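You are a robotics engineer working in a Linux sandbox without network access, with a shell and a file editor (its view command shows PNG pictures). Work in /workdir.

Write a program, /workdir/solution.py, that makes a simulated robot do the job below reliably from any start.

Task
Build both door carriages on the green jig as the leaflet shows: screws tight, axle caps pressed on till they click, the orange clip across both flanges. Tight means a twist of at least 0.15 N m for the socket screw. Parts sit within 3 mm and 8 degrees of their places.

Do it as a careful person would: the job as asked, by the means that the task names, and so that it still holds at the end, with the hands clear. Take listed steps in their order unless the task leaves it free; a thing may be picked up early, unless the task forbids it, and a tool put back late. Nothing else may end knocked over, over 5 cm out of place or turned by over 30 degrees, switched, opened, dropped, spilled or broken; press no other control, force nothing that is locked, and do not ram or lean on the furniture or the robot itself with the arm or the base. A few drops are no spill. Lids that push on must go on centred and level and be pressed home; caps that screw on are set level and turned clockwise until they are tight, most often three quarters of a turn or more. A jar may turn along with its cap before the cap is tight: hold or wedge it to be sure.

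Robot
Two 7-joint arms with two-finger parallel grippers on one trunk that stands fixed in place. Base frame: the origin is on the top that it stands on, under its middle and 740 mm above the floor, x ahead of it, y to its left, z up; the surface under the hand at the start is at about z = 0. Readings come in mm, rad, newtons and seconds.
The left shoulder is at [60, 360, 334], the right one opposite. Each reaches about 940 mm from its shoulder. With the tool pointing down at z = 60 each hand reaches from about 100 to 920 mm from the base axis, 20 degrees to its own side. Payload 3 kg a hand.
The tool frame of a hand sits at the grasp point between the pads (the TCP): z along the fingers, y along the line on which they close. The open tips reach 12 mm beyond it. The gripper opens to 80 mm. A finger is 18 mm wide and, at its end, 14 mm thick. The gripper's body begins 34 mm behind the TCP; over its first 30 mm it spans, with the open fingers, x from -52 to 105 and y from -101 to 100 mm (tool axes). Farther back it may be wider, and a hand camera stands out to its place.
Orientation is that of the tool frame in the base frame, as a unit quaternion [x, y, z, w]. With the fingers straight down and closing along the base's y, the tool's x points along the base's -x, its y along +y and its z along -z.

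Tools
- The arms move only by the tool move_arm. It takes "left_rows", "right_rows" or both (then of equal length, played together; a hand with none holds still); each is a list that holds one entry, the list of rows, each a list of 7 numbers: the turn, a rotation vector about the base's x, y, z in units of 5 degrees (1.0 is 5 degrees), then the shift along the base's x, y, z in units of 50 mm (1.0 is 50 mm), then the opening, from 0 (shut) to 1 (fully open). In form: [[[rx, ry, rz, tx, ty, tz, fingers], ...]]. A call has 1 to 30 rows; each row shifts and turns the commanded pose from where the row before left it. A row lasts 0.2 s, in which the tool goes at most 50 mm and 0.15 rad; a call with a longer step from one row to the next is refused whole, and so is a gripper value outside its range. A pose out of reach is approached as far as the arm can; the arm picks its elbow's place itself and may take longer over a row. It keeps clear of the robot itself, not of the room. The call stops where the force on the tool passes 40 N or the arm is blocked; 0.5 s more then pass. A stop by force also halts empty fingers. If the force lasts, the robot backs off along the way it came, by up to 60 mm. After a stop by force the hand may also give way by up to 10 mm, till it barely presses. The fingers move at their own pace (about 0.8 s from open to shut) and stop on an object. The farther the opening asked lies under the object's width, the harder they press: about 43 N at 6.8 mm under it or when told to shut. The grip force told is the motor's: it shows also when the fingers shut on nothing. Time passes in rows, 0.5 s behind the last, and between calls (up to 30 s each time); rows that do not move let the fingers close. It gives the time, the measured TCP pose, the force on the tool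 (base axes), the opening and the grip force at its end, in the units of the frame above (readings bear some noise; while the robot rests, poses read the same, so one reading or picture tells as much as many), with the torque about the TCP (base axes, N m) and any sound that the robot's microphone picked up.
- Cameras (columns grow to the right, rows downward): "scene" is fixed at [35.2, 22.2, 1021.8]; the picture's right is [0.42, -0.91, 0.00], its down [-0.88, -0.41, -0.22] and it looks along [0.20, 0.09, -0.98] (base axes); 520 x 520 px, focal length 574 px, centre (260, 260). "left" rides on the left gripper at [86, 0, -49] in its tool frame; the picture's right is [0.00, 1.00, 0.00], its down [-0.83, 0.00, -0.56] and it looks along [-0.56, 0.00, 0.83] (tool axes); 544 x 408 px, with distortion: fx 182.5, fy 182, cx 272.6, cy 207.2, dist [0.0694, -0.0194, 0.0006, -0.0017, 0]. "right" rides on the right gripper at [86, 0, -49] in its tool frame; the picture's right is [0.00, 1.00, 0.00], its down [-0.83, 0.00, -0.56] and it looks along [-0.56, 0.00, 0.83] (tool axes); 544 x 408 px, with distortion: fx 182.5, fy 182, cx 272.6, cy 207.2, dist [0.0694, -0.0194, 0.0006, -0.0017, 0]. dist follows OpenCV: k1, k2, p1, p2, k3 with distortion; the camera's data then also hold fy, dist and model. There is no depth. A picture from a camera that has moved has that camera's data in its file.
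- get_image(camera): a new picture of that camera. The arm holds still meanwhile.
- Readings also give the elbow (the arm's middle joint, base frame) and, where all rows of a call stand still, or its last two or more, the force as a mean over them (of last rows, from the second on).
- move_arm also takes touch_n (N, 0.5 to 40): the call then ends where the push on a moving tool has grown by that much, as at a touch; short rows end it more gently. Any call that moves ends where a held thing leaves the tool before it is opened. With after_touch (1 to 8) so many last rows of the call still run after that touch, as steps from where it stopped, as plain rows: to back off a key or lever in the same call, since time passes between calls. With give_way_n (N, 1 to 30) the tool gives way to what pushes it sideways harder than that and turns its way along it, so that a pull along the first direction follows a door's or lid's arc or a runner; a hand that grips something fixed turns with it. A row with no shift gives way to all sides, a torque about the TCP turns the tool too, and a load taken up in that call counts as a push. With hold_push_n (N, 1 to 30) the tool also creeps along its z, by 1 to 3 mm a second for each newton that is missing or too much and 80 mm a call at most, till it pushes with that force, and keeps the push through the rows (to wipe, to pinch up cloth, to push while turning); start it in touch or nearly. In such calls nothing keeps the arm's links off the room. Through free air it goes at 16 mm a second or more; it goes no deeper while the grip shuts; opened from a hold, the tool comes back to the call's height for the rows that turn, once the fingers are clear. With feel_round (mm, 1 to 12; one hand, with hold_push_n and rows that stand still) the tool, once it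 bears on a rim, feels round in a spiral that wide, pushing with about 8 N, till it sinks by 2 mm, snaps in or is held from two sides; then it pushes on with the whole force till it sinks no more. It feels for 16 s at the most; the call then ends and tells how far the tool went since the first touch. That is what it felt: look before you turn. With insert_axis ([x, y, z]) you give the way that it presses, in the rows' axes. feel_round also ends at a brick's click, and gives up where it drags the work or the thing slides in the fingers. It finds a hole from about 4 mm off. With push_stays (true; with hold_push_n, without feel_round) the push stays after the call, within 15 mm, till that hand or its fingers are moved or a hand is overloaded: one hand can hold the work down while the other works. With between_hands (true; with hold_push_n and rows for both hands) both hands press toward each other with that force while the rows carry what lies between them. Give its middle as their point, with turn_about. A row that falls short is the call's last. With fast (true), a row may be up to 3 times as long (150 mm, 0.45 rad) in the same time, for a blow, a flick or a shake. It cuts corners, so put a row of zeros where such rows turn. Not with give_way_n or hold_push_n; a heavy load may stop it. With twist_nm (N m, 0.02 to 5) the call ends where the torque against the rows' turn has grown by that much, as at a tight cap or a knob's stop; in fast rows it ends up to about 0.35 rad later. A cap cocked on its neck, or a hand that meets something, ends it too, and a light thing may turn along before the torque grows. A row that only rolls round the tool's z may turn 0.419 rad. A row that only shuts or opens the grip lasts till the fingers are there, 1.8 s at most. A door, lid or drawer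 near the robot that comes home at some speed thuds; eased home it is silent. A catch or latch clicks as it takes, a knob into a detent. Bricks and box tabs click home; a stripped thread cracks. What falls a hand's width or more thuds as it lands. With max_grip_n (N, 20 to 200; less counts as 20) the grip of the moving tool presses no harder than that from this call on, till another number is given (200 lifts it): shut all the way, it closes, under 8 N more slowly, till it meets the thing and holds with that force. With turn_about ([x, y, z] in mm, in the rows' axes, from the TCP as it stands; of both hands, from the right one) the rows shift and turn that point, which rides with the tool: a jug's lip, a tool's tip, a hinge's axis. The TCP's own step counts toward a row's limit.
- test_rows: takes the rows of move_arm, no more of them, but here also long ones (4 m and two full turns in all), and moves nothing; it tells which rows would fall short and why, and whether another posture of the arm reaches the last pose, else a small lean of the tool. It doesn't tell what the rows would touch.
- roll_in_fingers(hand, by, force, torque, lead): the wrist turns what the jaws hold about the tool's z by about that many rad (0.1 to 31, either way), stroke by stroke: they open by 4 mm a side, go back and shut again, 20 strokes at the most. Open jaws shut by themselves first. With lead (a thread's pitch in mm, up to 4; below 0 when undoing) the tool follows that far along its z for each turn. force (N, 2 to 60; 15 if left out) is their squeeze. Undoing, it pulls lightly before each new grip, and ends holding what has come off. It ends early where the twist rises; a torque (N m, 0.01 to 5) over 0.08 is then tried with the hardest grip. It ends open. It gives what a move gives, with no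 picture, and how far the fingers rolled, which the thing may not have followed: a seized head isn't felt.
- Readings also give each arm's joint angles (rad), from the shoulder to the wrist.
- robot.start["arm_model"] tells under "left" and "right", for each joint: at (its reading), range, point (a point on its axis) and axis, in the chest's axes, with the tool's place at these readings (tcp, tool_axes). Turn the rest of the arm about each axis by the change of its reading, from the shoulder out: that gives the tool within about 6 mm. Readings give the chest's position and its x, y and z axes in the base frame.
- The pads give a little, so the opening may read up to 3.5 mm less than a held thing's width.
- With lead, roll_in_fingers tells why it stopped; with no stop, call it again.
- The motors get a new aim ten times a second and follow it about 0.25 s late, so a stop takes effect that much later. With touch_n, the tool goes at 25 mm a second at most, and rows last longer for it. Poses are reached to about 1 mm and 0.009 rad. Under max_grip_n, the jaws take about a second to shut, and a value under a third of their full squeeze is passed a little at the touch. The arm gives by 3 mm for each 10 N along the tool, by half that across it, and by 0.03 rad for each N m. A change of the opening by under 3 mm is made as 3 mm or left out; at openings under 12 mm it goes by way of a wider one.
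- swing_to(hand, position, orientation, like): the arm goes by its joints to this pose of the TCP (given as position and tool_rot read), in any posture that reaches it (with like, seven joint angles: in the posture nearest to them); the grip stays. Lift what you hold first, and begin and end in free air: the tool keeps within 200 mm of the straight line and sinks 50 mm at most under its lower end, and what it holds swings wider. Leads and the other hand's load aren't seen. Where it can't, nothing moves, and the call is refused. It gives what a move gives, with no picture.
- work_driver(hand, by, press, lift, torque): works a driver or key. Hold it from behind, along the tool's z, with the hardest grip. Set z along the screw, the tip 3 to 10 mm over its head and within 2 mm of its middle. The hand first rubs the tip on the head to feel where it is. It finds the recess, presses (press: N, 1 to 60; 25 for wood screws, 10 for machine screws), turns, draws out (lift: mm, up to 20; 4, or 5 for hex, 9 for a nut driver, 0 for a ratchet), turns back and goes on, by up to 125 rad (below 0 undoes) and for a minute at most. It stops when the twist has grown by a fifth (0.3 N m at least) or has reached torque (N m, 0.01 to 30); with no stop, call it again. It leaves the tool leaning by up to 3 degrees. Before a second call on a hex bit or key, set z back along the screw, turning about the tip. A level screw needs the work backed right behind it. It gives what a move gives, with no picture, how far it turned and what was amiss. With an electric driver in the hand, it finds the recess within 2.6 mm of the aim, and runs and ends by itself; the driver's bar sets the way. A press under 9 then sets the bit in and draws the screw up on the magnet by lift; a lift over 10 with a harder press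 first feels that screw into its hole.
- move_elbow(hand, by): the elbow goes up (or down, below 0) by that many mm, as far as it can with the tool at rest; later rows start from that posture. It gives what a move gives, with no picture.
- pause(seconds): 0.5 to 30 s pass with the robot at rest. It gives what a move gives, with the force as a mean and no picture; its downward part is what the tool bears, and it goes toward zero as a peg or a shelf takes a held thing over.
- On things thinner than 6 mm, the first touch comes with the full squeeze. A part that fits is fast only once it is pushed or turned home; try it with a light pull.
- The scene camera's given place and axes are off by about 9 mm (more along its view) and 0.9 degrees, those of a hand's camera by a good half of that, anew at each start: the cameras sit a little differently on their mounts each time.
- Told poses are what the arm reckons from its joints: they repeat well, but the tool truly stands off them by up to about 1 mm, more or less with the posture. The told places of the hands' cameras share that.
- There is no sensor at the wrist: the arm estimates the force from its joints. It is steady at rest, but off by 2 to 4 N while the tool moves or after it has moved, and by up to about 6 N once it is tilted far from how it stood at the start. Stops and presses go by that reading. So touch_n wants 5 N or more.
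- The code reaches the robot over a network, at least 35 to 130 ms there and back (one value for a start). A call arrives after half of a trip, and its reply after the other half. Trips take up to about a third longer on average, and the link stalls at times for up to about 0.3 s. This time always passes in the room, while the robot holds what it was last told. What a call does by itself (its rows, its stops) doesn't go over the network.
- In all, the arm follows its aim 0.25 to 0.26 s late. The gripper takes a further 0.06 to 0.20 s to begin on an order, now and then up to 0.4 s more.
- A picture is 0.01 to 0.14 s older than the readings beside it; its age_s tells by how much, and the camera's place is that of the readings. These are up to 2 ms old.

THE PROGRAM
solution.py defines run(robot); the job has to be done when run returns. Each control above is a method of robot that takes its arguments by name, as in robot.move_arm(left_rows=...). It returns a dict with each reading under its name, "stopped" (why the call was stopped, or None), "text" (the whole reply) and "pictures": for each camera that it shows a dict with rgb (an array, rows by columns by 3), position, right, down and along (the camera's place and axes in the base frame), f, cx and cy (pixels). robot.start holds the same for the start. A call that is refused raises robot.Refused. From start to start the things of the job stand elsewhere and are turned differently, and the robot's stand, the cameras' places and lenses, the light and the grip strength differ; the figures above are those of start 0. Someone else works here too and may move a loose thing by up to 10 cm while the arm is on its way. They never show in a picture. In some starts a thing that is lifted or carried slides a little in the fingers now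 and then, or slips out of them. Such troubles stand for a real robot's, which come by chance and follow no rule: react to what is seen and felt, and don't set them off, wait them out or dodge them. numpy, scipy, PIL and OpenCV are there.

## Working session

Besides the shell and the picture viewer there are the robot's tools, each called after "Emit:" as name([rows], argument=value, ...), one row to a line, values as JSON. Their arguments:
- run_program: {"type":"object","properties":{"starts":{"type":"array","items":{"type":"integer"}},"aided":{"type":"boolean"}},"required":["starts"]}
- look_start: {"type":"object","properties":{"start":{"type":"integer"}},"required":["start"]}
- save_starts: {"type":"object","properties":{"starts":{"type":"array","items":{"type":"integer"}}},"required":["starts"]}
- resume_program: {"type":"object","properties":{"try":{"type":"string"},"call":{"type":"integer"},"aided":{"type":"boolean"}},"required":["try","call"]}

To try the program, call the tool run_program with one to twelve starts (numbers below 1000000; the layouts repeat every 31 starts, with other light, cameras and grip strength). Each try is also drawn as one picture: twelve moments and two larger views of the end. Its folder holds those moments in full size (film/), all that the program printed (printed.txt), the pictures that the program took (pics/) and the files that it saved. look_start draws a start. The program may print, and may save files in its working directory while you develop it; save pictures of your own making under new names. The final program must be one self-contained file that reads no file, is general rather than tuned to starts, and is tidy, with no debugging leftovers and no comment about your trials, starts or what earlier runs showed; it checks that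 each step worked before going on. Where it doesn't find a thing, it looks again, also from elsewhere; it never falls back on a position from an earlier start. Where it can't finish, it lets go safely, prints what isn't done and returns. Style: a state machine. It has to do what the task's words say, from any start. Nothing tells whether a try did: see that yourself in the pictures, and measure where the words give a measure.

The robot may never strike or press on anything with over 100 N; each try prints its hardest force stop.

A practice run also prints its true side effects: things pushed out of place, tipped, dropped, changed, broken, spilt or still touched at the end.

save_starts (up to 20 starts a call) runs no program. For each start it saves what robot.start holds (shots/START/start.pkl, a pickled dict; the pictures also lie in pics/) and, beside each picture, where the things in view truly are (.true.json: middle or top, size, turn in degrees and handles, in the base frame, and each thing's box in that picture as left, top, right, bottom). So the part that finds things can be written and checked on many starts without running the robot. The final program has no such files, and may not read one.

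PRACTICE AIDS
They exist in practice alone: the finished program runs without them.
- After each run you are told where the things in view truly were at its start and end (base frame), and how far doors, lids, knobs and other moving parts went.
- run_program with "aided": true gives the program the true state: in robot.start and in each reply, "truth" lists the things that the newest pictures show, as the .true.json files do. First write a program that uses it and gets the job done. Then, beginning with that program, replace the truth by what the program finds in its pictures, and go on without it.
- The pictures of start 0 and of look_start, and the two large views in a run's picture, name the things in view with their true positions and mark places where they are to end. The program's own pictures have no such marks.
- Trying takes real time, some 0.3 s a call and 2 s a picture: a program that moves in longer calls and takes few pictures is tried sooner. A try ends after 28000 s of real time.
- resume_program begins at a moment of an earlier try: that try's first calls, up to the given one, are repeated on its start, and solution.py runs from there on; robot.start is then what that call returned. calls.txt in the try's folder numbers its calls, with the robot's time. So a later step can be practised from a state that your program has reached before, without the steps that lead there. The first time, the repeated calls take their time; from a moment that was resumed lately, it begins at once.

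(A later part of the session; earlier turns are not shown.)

```bash
cd /workdir; ls; wc -l src/*.py; cat src/10_head.py src/20_shapes.py src/25_things.py
```

```text
dev
pics
runs
shots
solution.py
src
start0
tmp
   92 src/10_head.py
  115 src/20_shapes.py
   42 src/25_things.py
  187 src/30_camera.py
  228 src/40_sight.py
  110 src/50_chain.py
  168 src/55_room.py
  192 src/60_arm.py
 1134 total
"""Builds two sliding-door carriages on the green jig with a two-armed robot.

A state machine surveys the table with the hand cameras and then works through the leaflet: brackets,
blocks, screws, wheels, caps, clip.  Each part is looked at, picked, measured in the fingers, fitted by
touch and checked.  Lengths are in mm, forces in N, and poses are 4 x 4 matrices in the base frame.
"""
import itertools
from dataclasses import dataclass, field
from functools import cached_property

import cv2
import numpy as np
from scipy.optimize import least_squares
from scipy.spatial.transform import Rotation

cv2.setNumThreads(1)

UP = np.array([0.0, 0.0, 1.0])


class Trouble(Exception):
    """A step did not go as planned; the state machine looks again and retries."""


# ---------------------------------------------------------------------------------------------- frames

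def frame(x=0.0, y=0.0, z=0.0, yaw=0.0, pitch=0.0, roll=0.0):
    """Pose from a position and angles in degrees about z, then the new y, then the new x."""
    a, b, c = np.radians([yaw, pitch, roll])
    ca, sa, cb, sb, cc, sc = np.cos(a), np.sin(a), np.cos(b), np.sin(b), np.cos(c), np.sin(c)
    return np.array([[ca * cb, ca * sb * sc - sa * cc, ca * sb * cc + sa * sc, x],
                     [sa * cb, sa * sb * sc + ca * cc, sa * sb * cc - ca * sc, y],
                     [-sb, cb * sc, cb * cc, z],
                     [0.0, 0.0, 0.0, 1.0]])


def tool_frame(x, y, z, yaw=0.0, tilt=0.0):
    """Tool pose with the fingers down; the camera looks toward yaw, and a positive tilt raises it."""
    return frame(x, y, z, yaw, 180.0 + tilt)


def rigid(position, rotation):
    pose = np.eye(4)
    pose[:3, :3], pose[:3, 3] = rotation, position
    return pose


def inverse(pose):
    return rigid(-pose[:3, :3].T @ pose[:3, 3], pose[:3, :3].T)


def carry(pose, points):
    """Points given in the frame (or the stack of frames) pose, in the frame that pose is given in."""
    return np.asarray(points, float) @ np.swapaxes(pose[..., :3, :3], -1, -2) + (
        pose[:3, 3] if pose.ndim == 2 else pose[:, None, :3, 3])


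def shifted(pose, by):
    moved = pose.copy()
    moved[..., :3, 3] += by
    return moved


def turn_between(start, goal):
    """Rotation vector, in base axes, that takes the one orientation to the other."""
    return Rotation.from_matrix(goal[..., :3, :3] @ np.swapaxes(start[..., :3, :3], -1, -2)).as_rotvec()


def gap(a, b):
    """Distance in mm and angle in degrees between two poses."""
    return norm(a[:3, 3] - b[:3, 3]), np.degrees(norm(turn_between(a, b)))


def between(start, goal, step, turn):
    """Poses on the straight way to goal, at most step mm and turn rad apart."""
    shift, spin = goal[:3, 3] - start[:3, 3], turn_between(start, goal)
    count = max(1, int(np.ceil(max(norm(shift) / step, norm(spin) / turn))))
    return [rigid(start[:3, 3] + shift * s, Rotation.from_rotvec(spin * s).as_matrix() @ start[:3, :3])
            for s in np.arange(1, count + 1) / count]


def heading(pose):
    return np.degrees(np.arctan2(pose[1, 0], pose[0, 0]))


def norm(vectors):
    return np.linalg.norm(vectors, axis=-1)


def unit(vectors):
    return vectors / np.maximum(norm(vectors), 1e-9)[..., None]


# ---------------------------------------------------------------------------------------------- shapes

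class Box:
    """A box along the axes of its part."""

    def __init__(self, low, high):
        self.low, self.high = np.array(low, float), np.array(high, float)
        points, tangents = [], []
        for axis in range(3):
            count = int(np.clip((self.high - self.low)[axis] / 3, 2, 16))
            others = [(axis + 1) % 3, (axis + 2) % 3]
            for corner in itertools.product(*np.c_[self.low, self.high][others]):
                edge = np.empty((count, 3))
                edge[:, axis] = np.linspace(self.low[axis], self.high[axis], 2 * count + 1)[1::2]
                edge[:, others] = corner
                points.append(edge)
                tangents.append(np.tile(np.eye(3)[axis], (count, 1)))
        self.outline = np.vstack(points), np.vstack(tangents)
        self.corners = np.array(list(itertools.product(*np.c_[self.low, self.high])))

    def edges(self, eye):
        """Points on the edges, and the edges' directions there."""
        return self.outline

    def distance(self, points):
        beyond = np.abs(points - (self.low + self.high) / 2) - (self.high - self.low) / 2
        return norm(np.maximum(beyond, 0)) + np.minimum(beyond.max(-1), 0)

    def hides(self, points, eye):
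        """Which of the points the shape hides from the eye."""
        rays = eye - points + 1e-9
        first, second = (self.low + 0.05 - points) / rays, (self.high - 0.05 - points) / rays
        enter, leave = np.minimum(first, second).max(1), np.maximum(first, second).min(1)
        return (enter < leave) & (leave > 0) & (enter < 1)


class Cylinder:
    """A cylinder along the z axis of its part."""

    def __init__(self, x, y, radius, bottom, top):
        self.centre, self.radius, self.bottom, self.top = np.array([x, y], float), radius, bottom, top
        angles = np.linspace(0, 2 * np.pi, 4 * int(np.clip(radius * 0.8, 3, 8)), endpoint=False)
        self.spokes = np.c_[np.cos(angles), np.sin(angles)]
        self.corners = np.vstack([self.rim(bottom)[0], self.rim(top)[0]])

    def rim(self, height):
        level = np.zeros(len(self.spokes))
        return (np.c_[self.centre + self.radius * self.spokes, level + height],
                np.c_[-self.spokes[:, 1], self.spokes[:, 0], level])

    def edges(self, eye):
        toward = eye[:2] - self.centre
        spread = np.arccos(min(self.radius / max(norm(toward), 1e-6), 1))
        heights = np.linspace(self.bottom, self.top, 2 * int(np.clip((self.top - self.bottom) / 2, 1, 8)) + 1)[1::2]
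        pieces = [self.rim(self.bottom), self.rim(self.top)]
        for angle in np.arctan2(toward[1], toward[0]) + np.array([spread, -spread]):
            foot = self.centre + self.radius * np.array([np.cos(angle), np.sin(angle)])
            pieces.append((np.c_[np.tile(foot, (len(heights), 1)), heights], np.tile(UP, (len(heights), 1))))
        return tuple(np.vstack(column) for column in zip(*pieces))

    def distance(self, points):
        across = norm(points[..., :2] - self.centre) - self.radius
        along = np.abs(points[..., 2] - (self.bottom + self.top) / 2) - (self.top - self.bottom) / 2
        return np.hypot(np.maximum(across, 0), np.maximum(along, 0)) + np.minimum(np.maximum(across, along), 0)

    def hides(self, points, eye):
        rays, offsets = eye - points + 1e-9, points[:, :2] - self.centre
        a, b = (rays[:, :2] ** 2).sum(1), (offsets * rays[:, :2]).sum(1)
        square = b * b - a * ((offsets ** 2).sum(1) - (self.radius - 0.05) ** 2)
        root = np.sqrt(np.maximum(square, 0))
        first = (self.bottom + 0.05 - points[:, 2]) / rays[:, 2]
        second = (self.top - 0.05 - points[:, 2]) / rays[:, 2]
        enter = np.maximum((-b - root) / a, np.minimum(first, second))
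        leave = np.minimum((-b + root) / a, np.maximum(first, second))
        return (square > 0) & (enter < leave) & (leave > 0) & (enter < 1)


class Kind:
    """What a thing is made of: solids, and rings (x, y, radius, height) that show on its faces."""

    def __init__(self, name, solids, rings=(), colour=None, period=360, margin=0.0):
        self.name, self.solids, self.colour, self.margin = name, solids, colour, margin
        self.period = period                    # the turn about its z after which it looks the same; 0 if round
        self.rings = [Cylinder(x, y, radius, z, z).rim(z) for x, y, radius, z in rings]
        self.corners = np.vstack([solid.corners for solid in solids])
        self.middle = (self.corners.min(0) + self.corners.max(0)) / 2
        self.radius = norm(self.corners - self.middle).max()
        self.skin = np.vstack([solid.edges(self.middle + 1000)[0] for solid in solids])

    def distance(self, points):
        return np.min([solid.distance(points) for solid in self.solids], 0) - self.margin


@dataclass(eq=False)
class Thing:
    kind: Kind
    pose: np.ndarray
    doubt: float = 0.0                          # how far off the pose may be, in mm

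    @property
    def middle(self):
        return carry(self.pose, self.kind.middle)

    @property
    def skin(self):
        return carry(self.pose, self.kind.skin)

    def distance(self, points):
        return self.kind.distance(carry(inverse(self.pose), points))

    def hides(self, points, eye):
        """Which of the points it hides from the eye."""
        local = carry(inverse(self.pose), np.vstack([points, eye]))
        return np.any([solid.hides(local[:-1], local[-1]) for solid in self.kind.solids], 0)

# ---------------------------------------------------------------------------------------------- things

BOTH = (-1, 1)
BRACKET = Kind('bracket', [Box((-56, -29.5, 0), (56, 33.5, 4)), Box((-56, -33.5, 0), (56, -29.5, 26)),
                           Cylinder(0, 15.5, 2.2, 4, 10)]
               + [Cylinder(37 * side, 15.5, 7, 4, 6) for side in BOTH]
               + [Cylinder(37 * side, 15.5, 4, 6, 25.3) for side in BOTH]
               + [Box((12.5 * side - 1, -18.5, 4), (12.5 * side + 1, -6.5, 8)) for side in BOTH],
               [(-40, -14.5, 3.3, 4), (40, -14.5, 3.3, 4), (0, -6.5, 4, 4)], 'grey')
BLOCK = Kind('block', [Box((-11, -25.5, 0), (11, 17.5, 14)), Box((-11, 17.5, 0), (11, 25.5, 22))],
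             [(0, -13.5, 4.5, 14), (0, 8.5, 3, 14)], 'blue')
SCREW = Kind('screw', [Cylinder(0, 0, 4, 0, 18), Cylinder(0, 0, 6.5, 18, 26)], [], 'black', 0)
WHEEL = Kind('wheel', [Cylinder(0, 0, 16.8, 0, 2.6), Cylinder(0, 0, 13, 2.6, 10), Cylinder(0, 0, 16.8, 10, 11.6)],
             [(0, 0, 8.5, 11.6), (0, 0, 3.9, 11.6)], 'grey', 0)
CAP = Kind('cap', [Cylinder(0, 0, 7.8, 0, 10.2)], [(0, 0, 6.6, 11.7)], 'red', 0)
CLIP = Kind('clip', [Box((-44.8, -6.8, 0), (44.8, 6.8, 17.7))], [], 'orange', 180)

JIG = Kind('jig', [Box((-149.7, -52.2, 0), (149.7, 52.2, 17.6))]
           + [Cylinder(x, -13.5, 2.4, 17.6, 26.8) for x in (-115, -35, 35, 115)], [], 'green', 180)
TABS = Kind('jig tabs', [Box((150, -12, 0), (174, 12, 5)), Box((-174, -12, 0), (-150, 12, 5))])
KEY = Kind('key', [Box((-10.2, -35, 81.6), (10.2, 35, 100.6))], [], 'red', 180, margin=4)
HOLDER = Kind('key holder', [Box((-125, -35, 0), (25, 35, 32)), Cylinder(0, 0, 3, 32, 82)], [], 'wood', margin=1)
LEAFLET = Kind('leaflet', [Box((0, -210, 0), (4, 210, 297))], [], 'paper', margin=6)
LEAN = frame(pitch=27)
STAND = Kind('leaflet stand', [Box((5, -205, 0), (193, 205, 6)), Box((50, -190, 0), (150, 190, 100))], margin=3)
WALL = Kind('back wall', [Box((195, -900, 0), (240, 900, 230))], margin=10)

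POST = Kind('post', [Cylinder(0, 0, 50, 0, 90), Box((-125, -26, 88), (82, 26, 118))], margin=3)
MAST = Kind('mast', [Cylinder(0, 0, 25, 0, 950)], margin=22)
FOOT = Kind('arm base', [Cylinder(0, 0, 74, 0, 120), Box((-155, -96, 0), (-5, 96, 90)), Cylinder(0, 0, 60, 0, 300)],
            margin=28)

LEVEL = np.eye(4)
RESTS = {                       # the ways that a part lies, each with the turn after which it looks the same
    BRACKET: [(LEVEL, 360)],
    BLOCK: [(LEVEL, 360)],
    CLIP: [(LEVEL, 180)],
    WHEEL: [(LEVEL, 0)],
    CAP: [(LEVEL, 0)],
    SCREW: [(frame(z=2.9, pitch=79), 360)],
}
```

```bash
cd /workdir; cat src/30_camera.py src/40_sight.py
```

```text
# --------------------------------------------------------------------------------------------- cameras

PAD = np.array([-1.4, 46.0, 3.25])              # middle of the dark pad of a fully open finger, in the tool frame
MOUNT_PLAY = np.array([6, 6, 9, 0.008, 0.008, 0.008])      # how far a camera may sit off its told place and axes
FINGER_PIECES = [np.array([(x * side, y, z) for x, y, z in piece for side in (-1, 1)], float) for piece in (
    [(8, 0.5, 11.5), (7, 14, 12), (9, 0.5, -6.5), (9, 16.5, -3)],
    [(9, 4, -7), (9, 17, -3), (11, 10, -24), (11, 26.5, -24)],
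    [(11, 6, -23), (11, 26, -23), (11, 3, -36), (11, 27, -36)])]
BODY_EDGE = np.array([19.0, 0.0, -33.0])        # the gripper's body hides the picture from this point down


class Camera:
    """What has been learnt about one hand camera."""

    def __init__(self):
        self.offset = np.zeros(6)               # shift and turn from the told pose, in the camera's axes
        self.fingers = np.eye(4)                # where the fingers truly are in the told tool frame
        self.tint = None                        # log(red / green) and log(green / blue) of the bare table

    @property
    def mount(self):
        return mount_pose(self.offset)

    def calibrate(self, views):
        """Finds the camera's true mount from the finger pads and from flecks of the table seen in several views."""
        pads = find_pads(views)
        self.adjust(views, pads, np.empty((0, 6)))
        spots = np.array([(x, y, 0) for x in range(80, 480, 8) for y in range(-440, 440, 8)], float)
        logs = np.log(np.vstack([view.sample(view.rgb, spots[view.shows(spots)]) for view in views]) + 1.0)
        self.tint = np.median(logs[:, :2] - logs[:, 1:], 0)
        for reach in (12, 4):
            self.adjust(views, pads, match_flecks(views, reach))

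    def adjust(self, views, pads, matches):
        told, first = np.array([view.told for view in views]), views[0]
        ends = [(told[matches[:, k].astype(int)], first.rays(matches[:, 2 + 2 * k:4 + 2 * k])) for k in (0, 1)]
        tool = inverse(first.told) @ first.told_tool
        pad_rays = unit(first.rays(pads))

        def pads_off(offset):
            seen = carry(inverse(mount_pose(offset)) @ tool, [PAD * [1, -1, 1], PAD])
            return pad_rays * norm(seen)[:, None] - seen

        def misfit(offset):
            spots = []
            for poses, rays in ends:
                poses = poses @ mount_pose(offset)
                ways = np.einsum('nij,nj->ni', poses[:, :3, :3], rays)
                spots.append(poses[:, :2, 3] - ways[:, :2] * poses[:, 2:3, 3] / ways[:, 2:])
            return np.r_[(spots[0] - spots[1]).ravel(), 0.4 * pads_off(offset).ravel(), 0.3 * offset / MOUNT_PLAY]

        for loss in ('soft_l1', 'cauchy'):
            self.offset = least_squares(misfit, self.offset, loss=loss, f_scale=0.5, x_scale=MOUNT_PLAY).x
        self.fingers = frame(*pads_off(self.offset).mean(0) @ (inverse(self.mount) @ tool)[:3, :3])
        for view in views:
            view.remount()


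def mount_pose(offset):
    return rigid(offset[:3], Rotation.from_rotvec(offset[3:]).as_matrix())


class View:
    """One picture of a hand camera, with the pose of the tool that took it."""

    def __init__(self, camera, picture, told_tool, opening, others=()):
        self.camera, self.rgb, self.told_tool, self.opening = camera, np.asarray(picture['rgb']), told_tool, opening
        self.others = others                    # balls that cover the other arm
        axes = np.array([picture['right'], picture['down'], picture['along']], float).T
        self.told = rigid(picture['position'], Rotation.from_matrix(axes).as_matrix())
        self.lens = np.array([[picture['f'], 0, picture['cx'] - 0.5], [0, picture['fy'], picture['cy'] - 0.5],
                              [0, 0, 1.0]])
        self.distortion = np.array(picture['dist'], float)
        self.size = np.array(self.rgb.shape[1::-1])
        self.remount()

    @cached_property
    def smooth(self):
        return cv2.GaussianBlur(np.float32(self.rgb), (0, 0), 0.6)

    @cached_property
    def colours(self):
        return sort_colours(self)

    def remount(self):
        self.pose, self.tool = self.told @ self.camera.mount, self.told_tool @ self.camera.fingers
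        self.eye = self.pose[:3, 3]
        hand = np.zeros(self.rgb.shape[:2], np.uint8)
        for piece, side in itertools.product(FINGER_PIECES, (-1, 1)):
            self.paint(hand, carry(self.tool, (piece + [0, self.opening / 2, 0]) * [1, side, 1]))
        hand[int(self.project(carry(self.tool, BODY_EDGE))[1]):] = 1
        hand[[0, -1]] = hand[:, [0, -1]] = 1
        self.open = 1 - cv2.dilate(hand, np.ones((5, 5)))          # 1 where the gripper does not hide the room

    def paint(self, mask, corners):
        """Fills the outline of a convex body."""
        outline = cv2.convexHull(np.round(self.project(corners) * 8).astype(np.int32))
        cv2.fillConvexPoly(mask, outline, 1, shift=3)

    def depth(self, points):
        return (points - self.eye) @ self.pose[:3, 2]

    def project(self, points):
        """Column and row of points in the base frame; points far outside the view land outside the picture."""
        local = (points - self.eye) @ self.pose[:3, :3]
        depth = np.maximum(local[..., 2], np.hypot(local[..., 0], local[..., 1]) / 2.2 + 1e-6)
        x, y = local[..., 0] / depth, local[..., 1] / depth
        k1, k2, p1, p2, k3 = self.distortion
        square = x * x + y * y
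        swell = 1 + square * (k1 + square * (k2 + square * k3))
        bent = np.stack([x * swell + 2 * p1 * x * y + p2 * (square + 2 * x * x),
                         y * swell + 2 * p2 * x * y + p1 * (square + 2 * y * y)], -1)
        return bent * self.lens.diagonal()[:2] + self.lens[:2, 2]

    def rays(self, pixels):
        """Directions of pixels in the camera's axes."""
        pixels = np.asarray(pixels, float).reshape(-1, 1, 2)
        if not len(pixels):
            return np.empty((0, 3))
        flat = cv2.undistortPointsIter(pixels, self.lens, self.distortion, None, None, (3, 40, 1e-6))[:, 0]
        return np.c_[flat, np.ones(len(flat))]

    def land(self, pixels, height):
        """Where the rays of pixels come down to a height."""
        ways = self.rays(pixels) @ self.pose[:3, :3].T
        return self.eye + ways * (height - self.eye[2]) / np.minimum(ways[:, 2:], -1e-3)

    def sample(self, image, points):
        columns, rows = np.clip(np.round(self.project(points)), 0, self.size - 1).astype(int).T
        return image[rows, columns]

    def shows(self, points):
        """Which points lie inside the picture and are not behind the gripper."""
        return self.sample(self.open, points) > 0


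def find_pads(views):
    """Middles of the two dark finger pads, which keep their place in all views of the open gripper."""
    grey = np.median([view.rgb.max(2) for view in views], 0)
    found = []
    for side in (-1, 1):
        column, row = views[0].project(carry(views[0].tool, PAD * [1, side, 1])).astype(int)
        window = grey[row - 50:row + 45, column - 50:column + 50]
        level = (np.percentile(window, 3) + 0.45 * np.median(window)) / 1.45
        _, _, stats, middles = cv2.connectedComponentsWithStats((window < level).astype(np.uint8))
        found.append(middles[1 + np.argmax(stats[1:, cv2.CC_STAT_AREA])] + [column - 50, row - 50])
    return np.array(found)


def flatten(view, spots):
    """The table at a grid of spots, as if seen from straight above: its fine grain, and where that shows well."""
    pixels = view.project(spots).astype(np.float32)
    logs = np.log(cv2.GaussianBlur(view.rgb, (0, 0), 2) + np.float32(1))
    bare = np.abs(logs[..., :2] - logs[..., 1:] - view.camera.tint).max(2) < 0.08
    usable = cv2.remap(view.open & bare, pixels, None, cv2.INTER_NEAREST)
    usable &= view.depth(spots) < np.cbrt(view.eye[2] * 420 ** 2)
    grey = cv2.remap(np.log(view.rgb.mean(2, np.float32) + 5), pixels, None, cv2.INTER_CUBIC)
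    return (cv2.GaussianBlur(grey, (0, 0), 1.2) - cv2.GaussianBlur(grey, (0, 0), 5),
            cv2.erode(usable, np.ones((23, 23)), borderValue=0))


def match_flecks(views, reach):
    """Rows of (view, other view, pixel in the one, pixel in the other) that show the same fleck of the table."""
    middle = np.mean([view.eye[1] for view in views])
    spots = np.dstack(np.meshgrid(np.arange(0.0, 580), np.arange(-440, 440) + middle, 0, indexing='ij'))
    flats = [flatten(view, spots) for view in views]
    half, rows = 10 + reach, []
    for first, (grain, usable) in enumerate(flats):
        flecks = cv2.goodFeaturesToTrack(grain, 70, 0.03, 14, mask=usable, blockSize=7)
        for j, i in ([] if flecks is None else flecks[:, 0].astype(int)):
            for second in range(first + 1, len(views)):
                area = flats[second][0][max(i - half, 0):i + half + 1, max(j - half, 0):j + half + 1]
                if not flats[second][1][i, j] or area.shape != (2 * half + 1, 2 * half + 1):
                    continue
                fit = cv2.matchTemplate(area, grain[i - 10:i + 11, j - 10:j + 11], cv2.TM_CCOEFF_NORMED)
                a, b = np.unravel_index(fit.argmax(), fit.shape)
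                if fit[a, b] > 0.8 and min(a, b) > 0 and max(a, b) < 2 * reach:
                    shift = [a + peak(*fit[a - 1:a + 2, b]) - reach, b + peak(*fit[a, b - 1:b + 2]) - reach, 0]
                    rows.append([first, second, *views[first].project(spots[i, j]),
                                 *views[second].project(spots[i, j] + shift)])
    return np.array(rows).reshape(-1, 6)


def peak(before, top, after):
    """Where the top of a parabola through three values lies, from the middle one."""
    return 0.5 * (before - after) / np.minimum(before - 2 * top + after, -1e-9)

# ----------------------------------------------------------------------------------------------- sight

ON_TOP = np.array([4.0, 4.0, 0.01, 1e-4, 1e-4, 0.15])      # play in mm and rad of a thing that rests on a level top


def ramp(values, none, full):
    return np.clip((values - none) / (full - none), 0, 1)


def sort_colours(view):
    """For each colour of the job, how well each pixel fits it (0 to 1), judged against the bare table."""
    logs = np.log(view.smooth + 3)
    red, yellow = np.moveaxis(logs[..., :2] - logs[..., 1:] - np.float32(view.camera.tint), 2, 0)
    bare = (np.abs(red) < 0.06) & (np.abs(yellow) < 0.06) & (view.open > 0)
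    light = view.smooth.max(2)
    light /= np.median(light[bare]) if bare.sum() > 3000 else 160
    blue, green = ramp(yellow, -0.3, -0.46), ramp(red - yellow, -0.1, -0.24) * ramp(red, -0.14, -0.3)
    crimson = ramp(0.35 * red - yellow, -0.02, 0.06)
    plain = (1 - blue) * (1 - green) * ramp(red, 0.45, 0.3)
    return {'blue': blue, 'green': green, 'paper': ramp(red + yellow, -0.06, -0.16),
            'red': ramp(red, 0.18, 0.48) * crimson * ramp(light, 0.2, 0.3),
            'orange': ramp(red, 0.17, 0.31) * (1 - crimson) * ramp(light, 0.2, 0.3),
            'wood': ramp(red + yellow, 0.03, 0.1),
            'grey': ramp(red + yellow, -0.08, -0.24) * plain * ramp(light, 0.2, 0.35),
            'black': ramp(light, 0.55, 0.3) * np.maximum(plain, ramp(light, 0.2, 0.12))}


def cover(view, things, margin=0):
    """Mask of the pixels that the things take up, and of margin pixels around them."""
    mask = np.zeros_like(view.open)
    for thing in things:
        for solid in thing.kind.solids:
            points = carry(thing.pose, np.vstack([solid.corners, solid.edges(np.full(3, 1000.0))[0]]))
            points = points[view.depth(points) > 10]
            if len(points):
                view.paint(mask, points)
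    return cv2.dilate(mask, np.ones((2 * margin + 1,) * 2))


class Window:
    """A square piece of a picture, scaled so that outlines of one kind of thing are cheap to try in it."""

    def __init__(self, view, kind, colour, usable, middle, slack):
        self.view, self.kind = view, kind
        radius = 1.1 * norm(view.project(middle + kind.radius * ROUND) - view.project(middle)).max()
        self.scale = min(26 / radius, 2.0)
        self.rim = int(np.ceil(max(3, 2.5 * self.scale)))
        self.half, self.slack = int(radius * self.scale) + self.rim + 1, int(slack * self.scale) + 1
        self.centre = view.project(middle)
        warp = np.c_[np.eye(2) * self.scale, self.half + self.slack - self.centre * self.scale]
        size = (2 * (self.half + self.slack) + 1,) * 2
        self.known = cv2.warpAffine(np.float32(usable), warp, size)
        self.votes = cv2.warpAffine((2 * colour - 1) * usable, warp, size)

    def stencil(self, pose):
        """Weights that are positive inside the thing's outline and negative on a band around it."""
        inside = np.zeros((2 * self.half + 1,) * 2, np.uint8)
        pixels = (self.view.project(carry(pose, self.kind.corners)) - self.centre) * self.scale + self.half
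        ends = np.cumsum([len(solid.corners) for solid in self.kind.solids])[:-1]
        for piece in np.split(np.round(pixels * 8).astype(np.int32), ends):
            cv2.fillConvexPoly(inside, cv2.convexHull(piece), 1, shift=3)
        band = cv2.dilate(inside, cv2.getStructuringElement(cv2.MORPH_ELLIPSE, (2 * self.rim + 1,) * 2)) - inside
        return np.float32(inside / max(inside.sum(), 1) - band / max(band.sum(), 1)) / 2

    def slide(self, pose):
        """The best score of the outline anywhere in the window, and the pixel that the thing's middle is then at."""
        scores = cv2.matchTemplate(self.votes, self.stencil(pose), cv2.TM_CCORR)
        _, best, _, place = cv2.minMaxLoc(scores)
        return best, self.view.project(carry(pose, self.kind.middle)) + (np.array(place) - self.slack) / self.scale

    def rate(self, pose):
        """How well the colour fills the outline and ends at it (1 at best), and the share of it that is in view."""
        stencil, inner = self.stencil(pose), slice(self.slack, -self.slack)
        shown = (np.abs(stencil) * self.known[inner, inner]).sum()
        return (stencil * self.votes[inner, inner]).sum() / max(shown, 0.2), shown


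ROUND = unit(np.array([way for way in itertools.product((-1, 0, 1), repeat=3) if any(way)], float))


def rate(view, thing, usable):
    return Window(view, thing.kind, view.colours[thing.kind.colour], usable, thing.middle, 0).rate(thing.pose)


def search(view, kind, rest, period, colour, usable, spot, slack):
    """Poses, near the spot of the thing's middle, at which its outline best fits the colour; one for each half turn."""
    def posed(middle, yaw):
        pose = frame(yaw=yaw) @ rest
        return shifted(pose, middle - carry(pose, kind.middle))

    window = Window(view, kind, colour, usable, spot, slack)
    yaws = np.arange(0, period, 15.0) if period else np.zeros(1)
    results = [window.slide(posed(spot, yaw)) for yaw in yaws]
    best = int(np.argmax([score for score, _ in results]))
    if results[best][0] < 0.3:
        return []
    middle = view.land(results[best][1], spot[2])[0]
    window = Window(view, kind, colour, usable, middle, 4 + slack / 6)
    poses = []
    for flip in (0, 180) if period == 360 else (0,):
        near = yaws[best] + flip + (np.arange(-16, 17, 4.0) if period else np.zeros(1))
        (_, pixel), yaw = max(((window.slide(posed(middle, yaw)), yaw) for yaw in near), key=lambda pair: pair[0][0])
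        poses.append(posed(view.land(pixel, spot[2])[0], yaw))
    return poses


def visible_edges(view, thing, blockers):
    """Points on the thing's edges that the view shows, and the edges' directions, in the thing's frame."""
    eye = carry(inverse(thing.pose), view.eye)
    pieces = [solid.edges(eye) for solid in thing.kind.solids] + thing.kind.rings
    points, tangents = (np.vstack(column) for column in zip(*pieces))
    world = carry(thing.pose, points)
    shown = view.shows(world) & ~thing.hides(world, view.eye)
    sight = unit(thing.middle - view.eye)
    for other in blockers:
        if norm(np.cross(other.middle - view.eye, sight)) < other.kind.radius + thing.kind.radius:
            shown &= ~other.hides(world, view.eye)
    return points[shown], tangents[shown]


def find_edges(view, pixels, normals, reach):
    """How far along each normal the nearest strong edge of the picture lies, and a weight for it."""
    steps = np.arange(-reach - 0.75, reach + 0.76, 0.25)
    line = pixels[:, None] + steps[:, None] * normals[:, None]
    beside = normals[:, None, ::-1] * [-0.8, 0.8]
    profile = sum(cv2.remap(view.smooth, np.float32(line + beside * side), None, cv2.INTER_CUBIC) for side in BOTH) / 2
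    slope, steps = norm(profile[:, 4:] - profile[:, :-4]), steps[2:-2]
    inner = slope[:, 1:-1]
    crests = inner * (inner >= slope[:, :-2]) * (inner >= slope[:, 2:])
    best, every = np.argmax(np.sqrt(crests) * np.exp(-0.7 * (steps[1:-1] / reach) ** 2), 1), np.arange(len(pixels))
    offsets = steps[best + 1] + 0.25 * peak(*(slope[every, best + k] for k in range(3))).clip(-1, 1)
    return offsets, ramp(crests[every, best], 6, 26)


def find_outline(view, thing, pixels, normals, reach):
    """How far along each normal the thing's colour ends, and a weight that is 0 off its outline."""
    def read(image, steps):
        return cv2.remap(image, np.float32(pixels[:, None] + steps[:, None] * normals[:, None]), None, cv2.INTER_LINEAR)

    steps = np.arange(-reach - 1.5, reach + 1.51, 0.25)
    outward = np.round(read(np.float32(cover(view, [thing])), np.array([-1.8, 1.8])) @ [1, -1])
    sums = np.cumsum(read(2 * view.colours[thing.kind.colour] - 1, steps) * outward[:, None], 1)
    best, top = np.argmax(sums - 0.05 * np.abs(steps), 1), sums.max(1)
    return steps[best] + 0.125, ramp(np.minimum(top, top - sums[:, -1]), 0.5, 4)


def fit_edges(thing, views, play, blockers=(), axes=np.eye(3), rough=(), fine=(2.5, 1.5, 1.5)):
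    """Moves the thing, within its play along and about the axes, until its edges lie on those in the views.

    It looks for the outline of its colour within the rough reaches (pixels), then for all its edges within the
    fine ones.  Gives the pose and the share of the edges that the pictures bear out.
    """
    pose, moved, support = thing.pose, np.zeros(6), 0.0
    for stage, reach in enumerate([*rough, *fine]):
        if stage in (0, len(rough)):
            seen = [(view, *visible_edges(view, Thing(thing.kind, pose), blockers)) for view in views]
            seen = [entry for entry in seen if len(entry[1]) > 5]
        if not seen:
            return pose, 0.0
        middle, rows = carry(pose, thing.kind.middle), []
        for view, points, tangents in seen:
            world = carry(pose, points)
            ways = np.stack([tangents @ pose[:3, :3].T, *(np.broadcast_to(axis, world.shape) for axis in axes.T),
                             *(np.cross(axis, world - middle) for axis in axes.T)])
            pixels = view.project(world)
            flow = (view.project(world + 1e-3 * ways) - pixels) / 1e-3
            normals = unit(flow[0])[:, ::-1] * [-1, 1]
            found = (find_outline(view, Thing(thing.kind, pose), pixels, normals, reach) if stage < len(rough)
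                     else find_edges(view, pixels, normals, reach))
            rows.append(((flow[1:] * normals).sum(2).T, *found))
        slopes, offsets, strengths = (np.concatenate(column) for column in zip(*rows))
        step = np.zeros(6)
        for _ in range(4):
            weights = strengths / (1 + ((offsets - slopes @ step) / (0.35 * reach)) ** 2)
            step = np.linalg.solve((slopes.T * weights) @ slopes + np.diag(play ** -2.0),
                                   (slopes.T * weights) @ offsets - moved / play ** 2)
        turn = Rotation.from_rotvec(axes @ step[3:]).as_matrix()
        pose, moved = rigid(middle + axes @ step[:3] - turn @ middle, turn) @ pose, moved + step
        support = np.mean(strengths * np.exp(-((offsets - slopes @ step) / 0.8) ** 2))
    return pose, support


@dataclass
class Sighting:
    thing: Thing
    outline: float                              # how well the colour fits the outline
    shown: float                                # the share of the outline that is in view
    support: float                              # the share of the edges that the picture bears out

    @property
    def score(self):
        return self.outline + self.support

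    @property
    def sound(self):
        return self.outline > 0.5 and self.shown > 0.55 and self.score > 0.9


def spot_things(view, kind, rests, usable, ground, blockers=(), farthest=470):
    """All things of a kind that the view shows; rests are the ways it can lie, each with its period of yaw."""
    colour, usable, found = view.colours[kind.colour], usable.copy(), []
    blobs = cv2.morphologyEx(np.uint8(colour > 0.5) & usable, cv2.MORPH_CLOSE, np.ones((3, 3)))
    count, labels, stats, centres = cv2.connectedComponentsWithStats(blobs)
    size = kind.corners.max(0) - kind.corners.min(0)
    for label in 1 + np.flatnonzero(stats[1:, cv2.CC_STAT_AREA] > 12):
        pixels = np.argwhere(labels == label)[:, ::-1]
        for _ in range(3):
            best, floor = None, ground(view, pixels.mean(0))
            for rest, period in rests:
                spot = view.land(pixels.mean(0), floor + carry(rest, kind.middle)[2])[0]
                reach = norm(spot - view.eye)
                area = np.prod(np.sort(size)[1:]) * (view.lens[0, 0] / max(view.depth(spot), 1)) ** 2
                if reach > farthest or view.eye[2] - spot[2] < 0.33 * reach or not 0.15 < len(pixels) / area < 5:
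                    continue
                for pose in search(view, kind, rest, period, colour, usable, spot, np.ptp(pixels, axis=0).max() / 2.5):
                    pose, support = fit_edges(Thing(kind, pose), [view], ON_TOP, blockers, rough=(8, 4))
                    outline, shown = rate(view, Thing(kind, pose), usable)
                    sighting = Sighting(Thing(kind, pose, (reach / 200 / max(shown, 0.1)) ** 2), outline, shown, support)
                    best = sighting if best is None or sighting.score > best.score else best
            if best is None or best.outline < 0.3 or best.shown < 0.4:
                break
            found.append(best)
            usable &= 1 - cover(view, [best.thing], 1)
            pixels = pixels[usable[pixels[:, 1], pixels[:, 0]] > 0]
            if len(pixels) < 12:
                break
    return found
```

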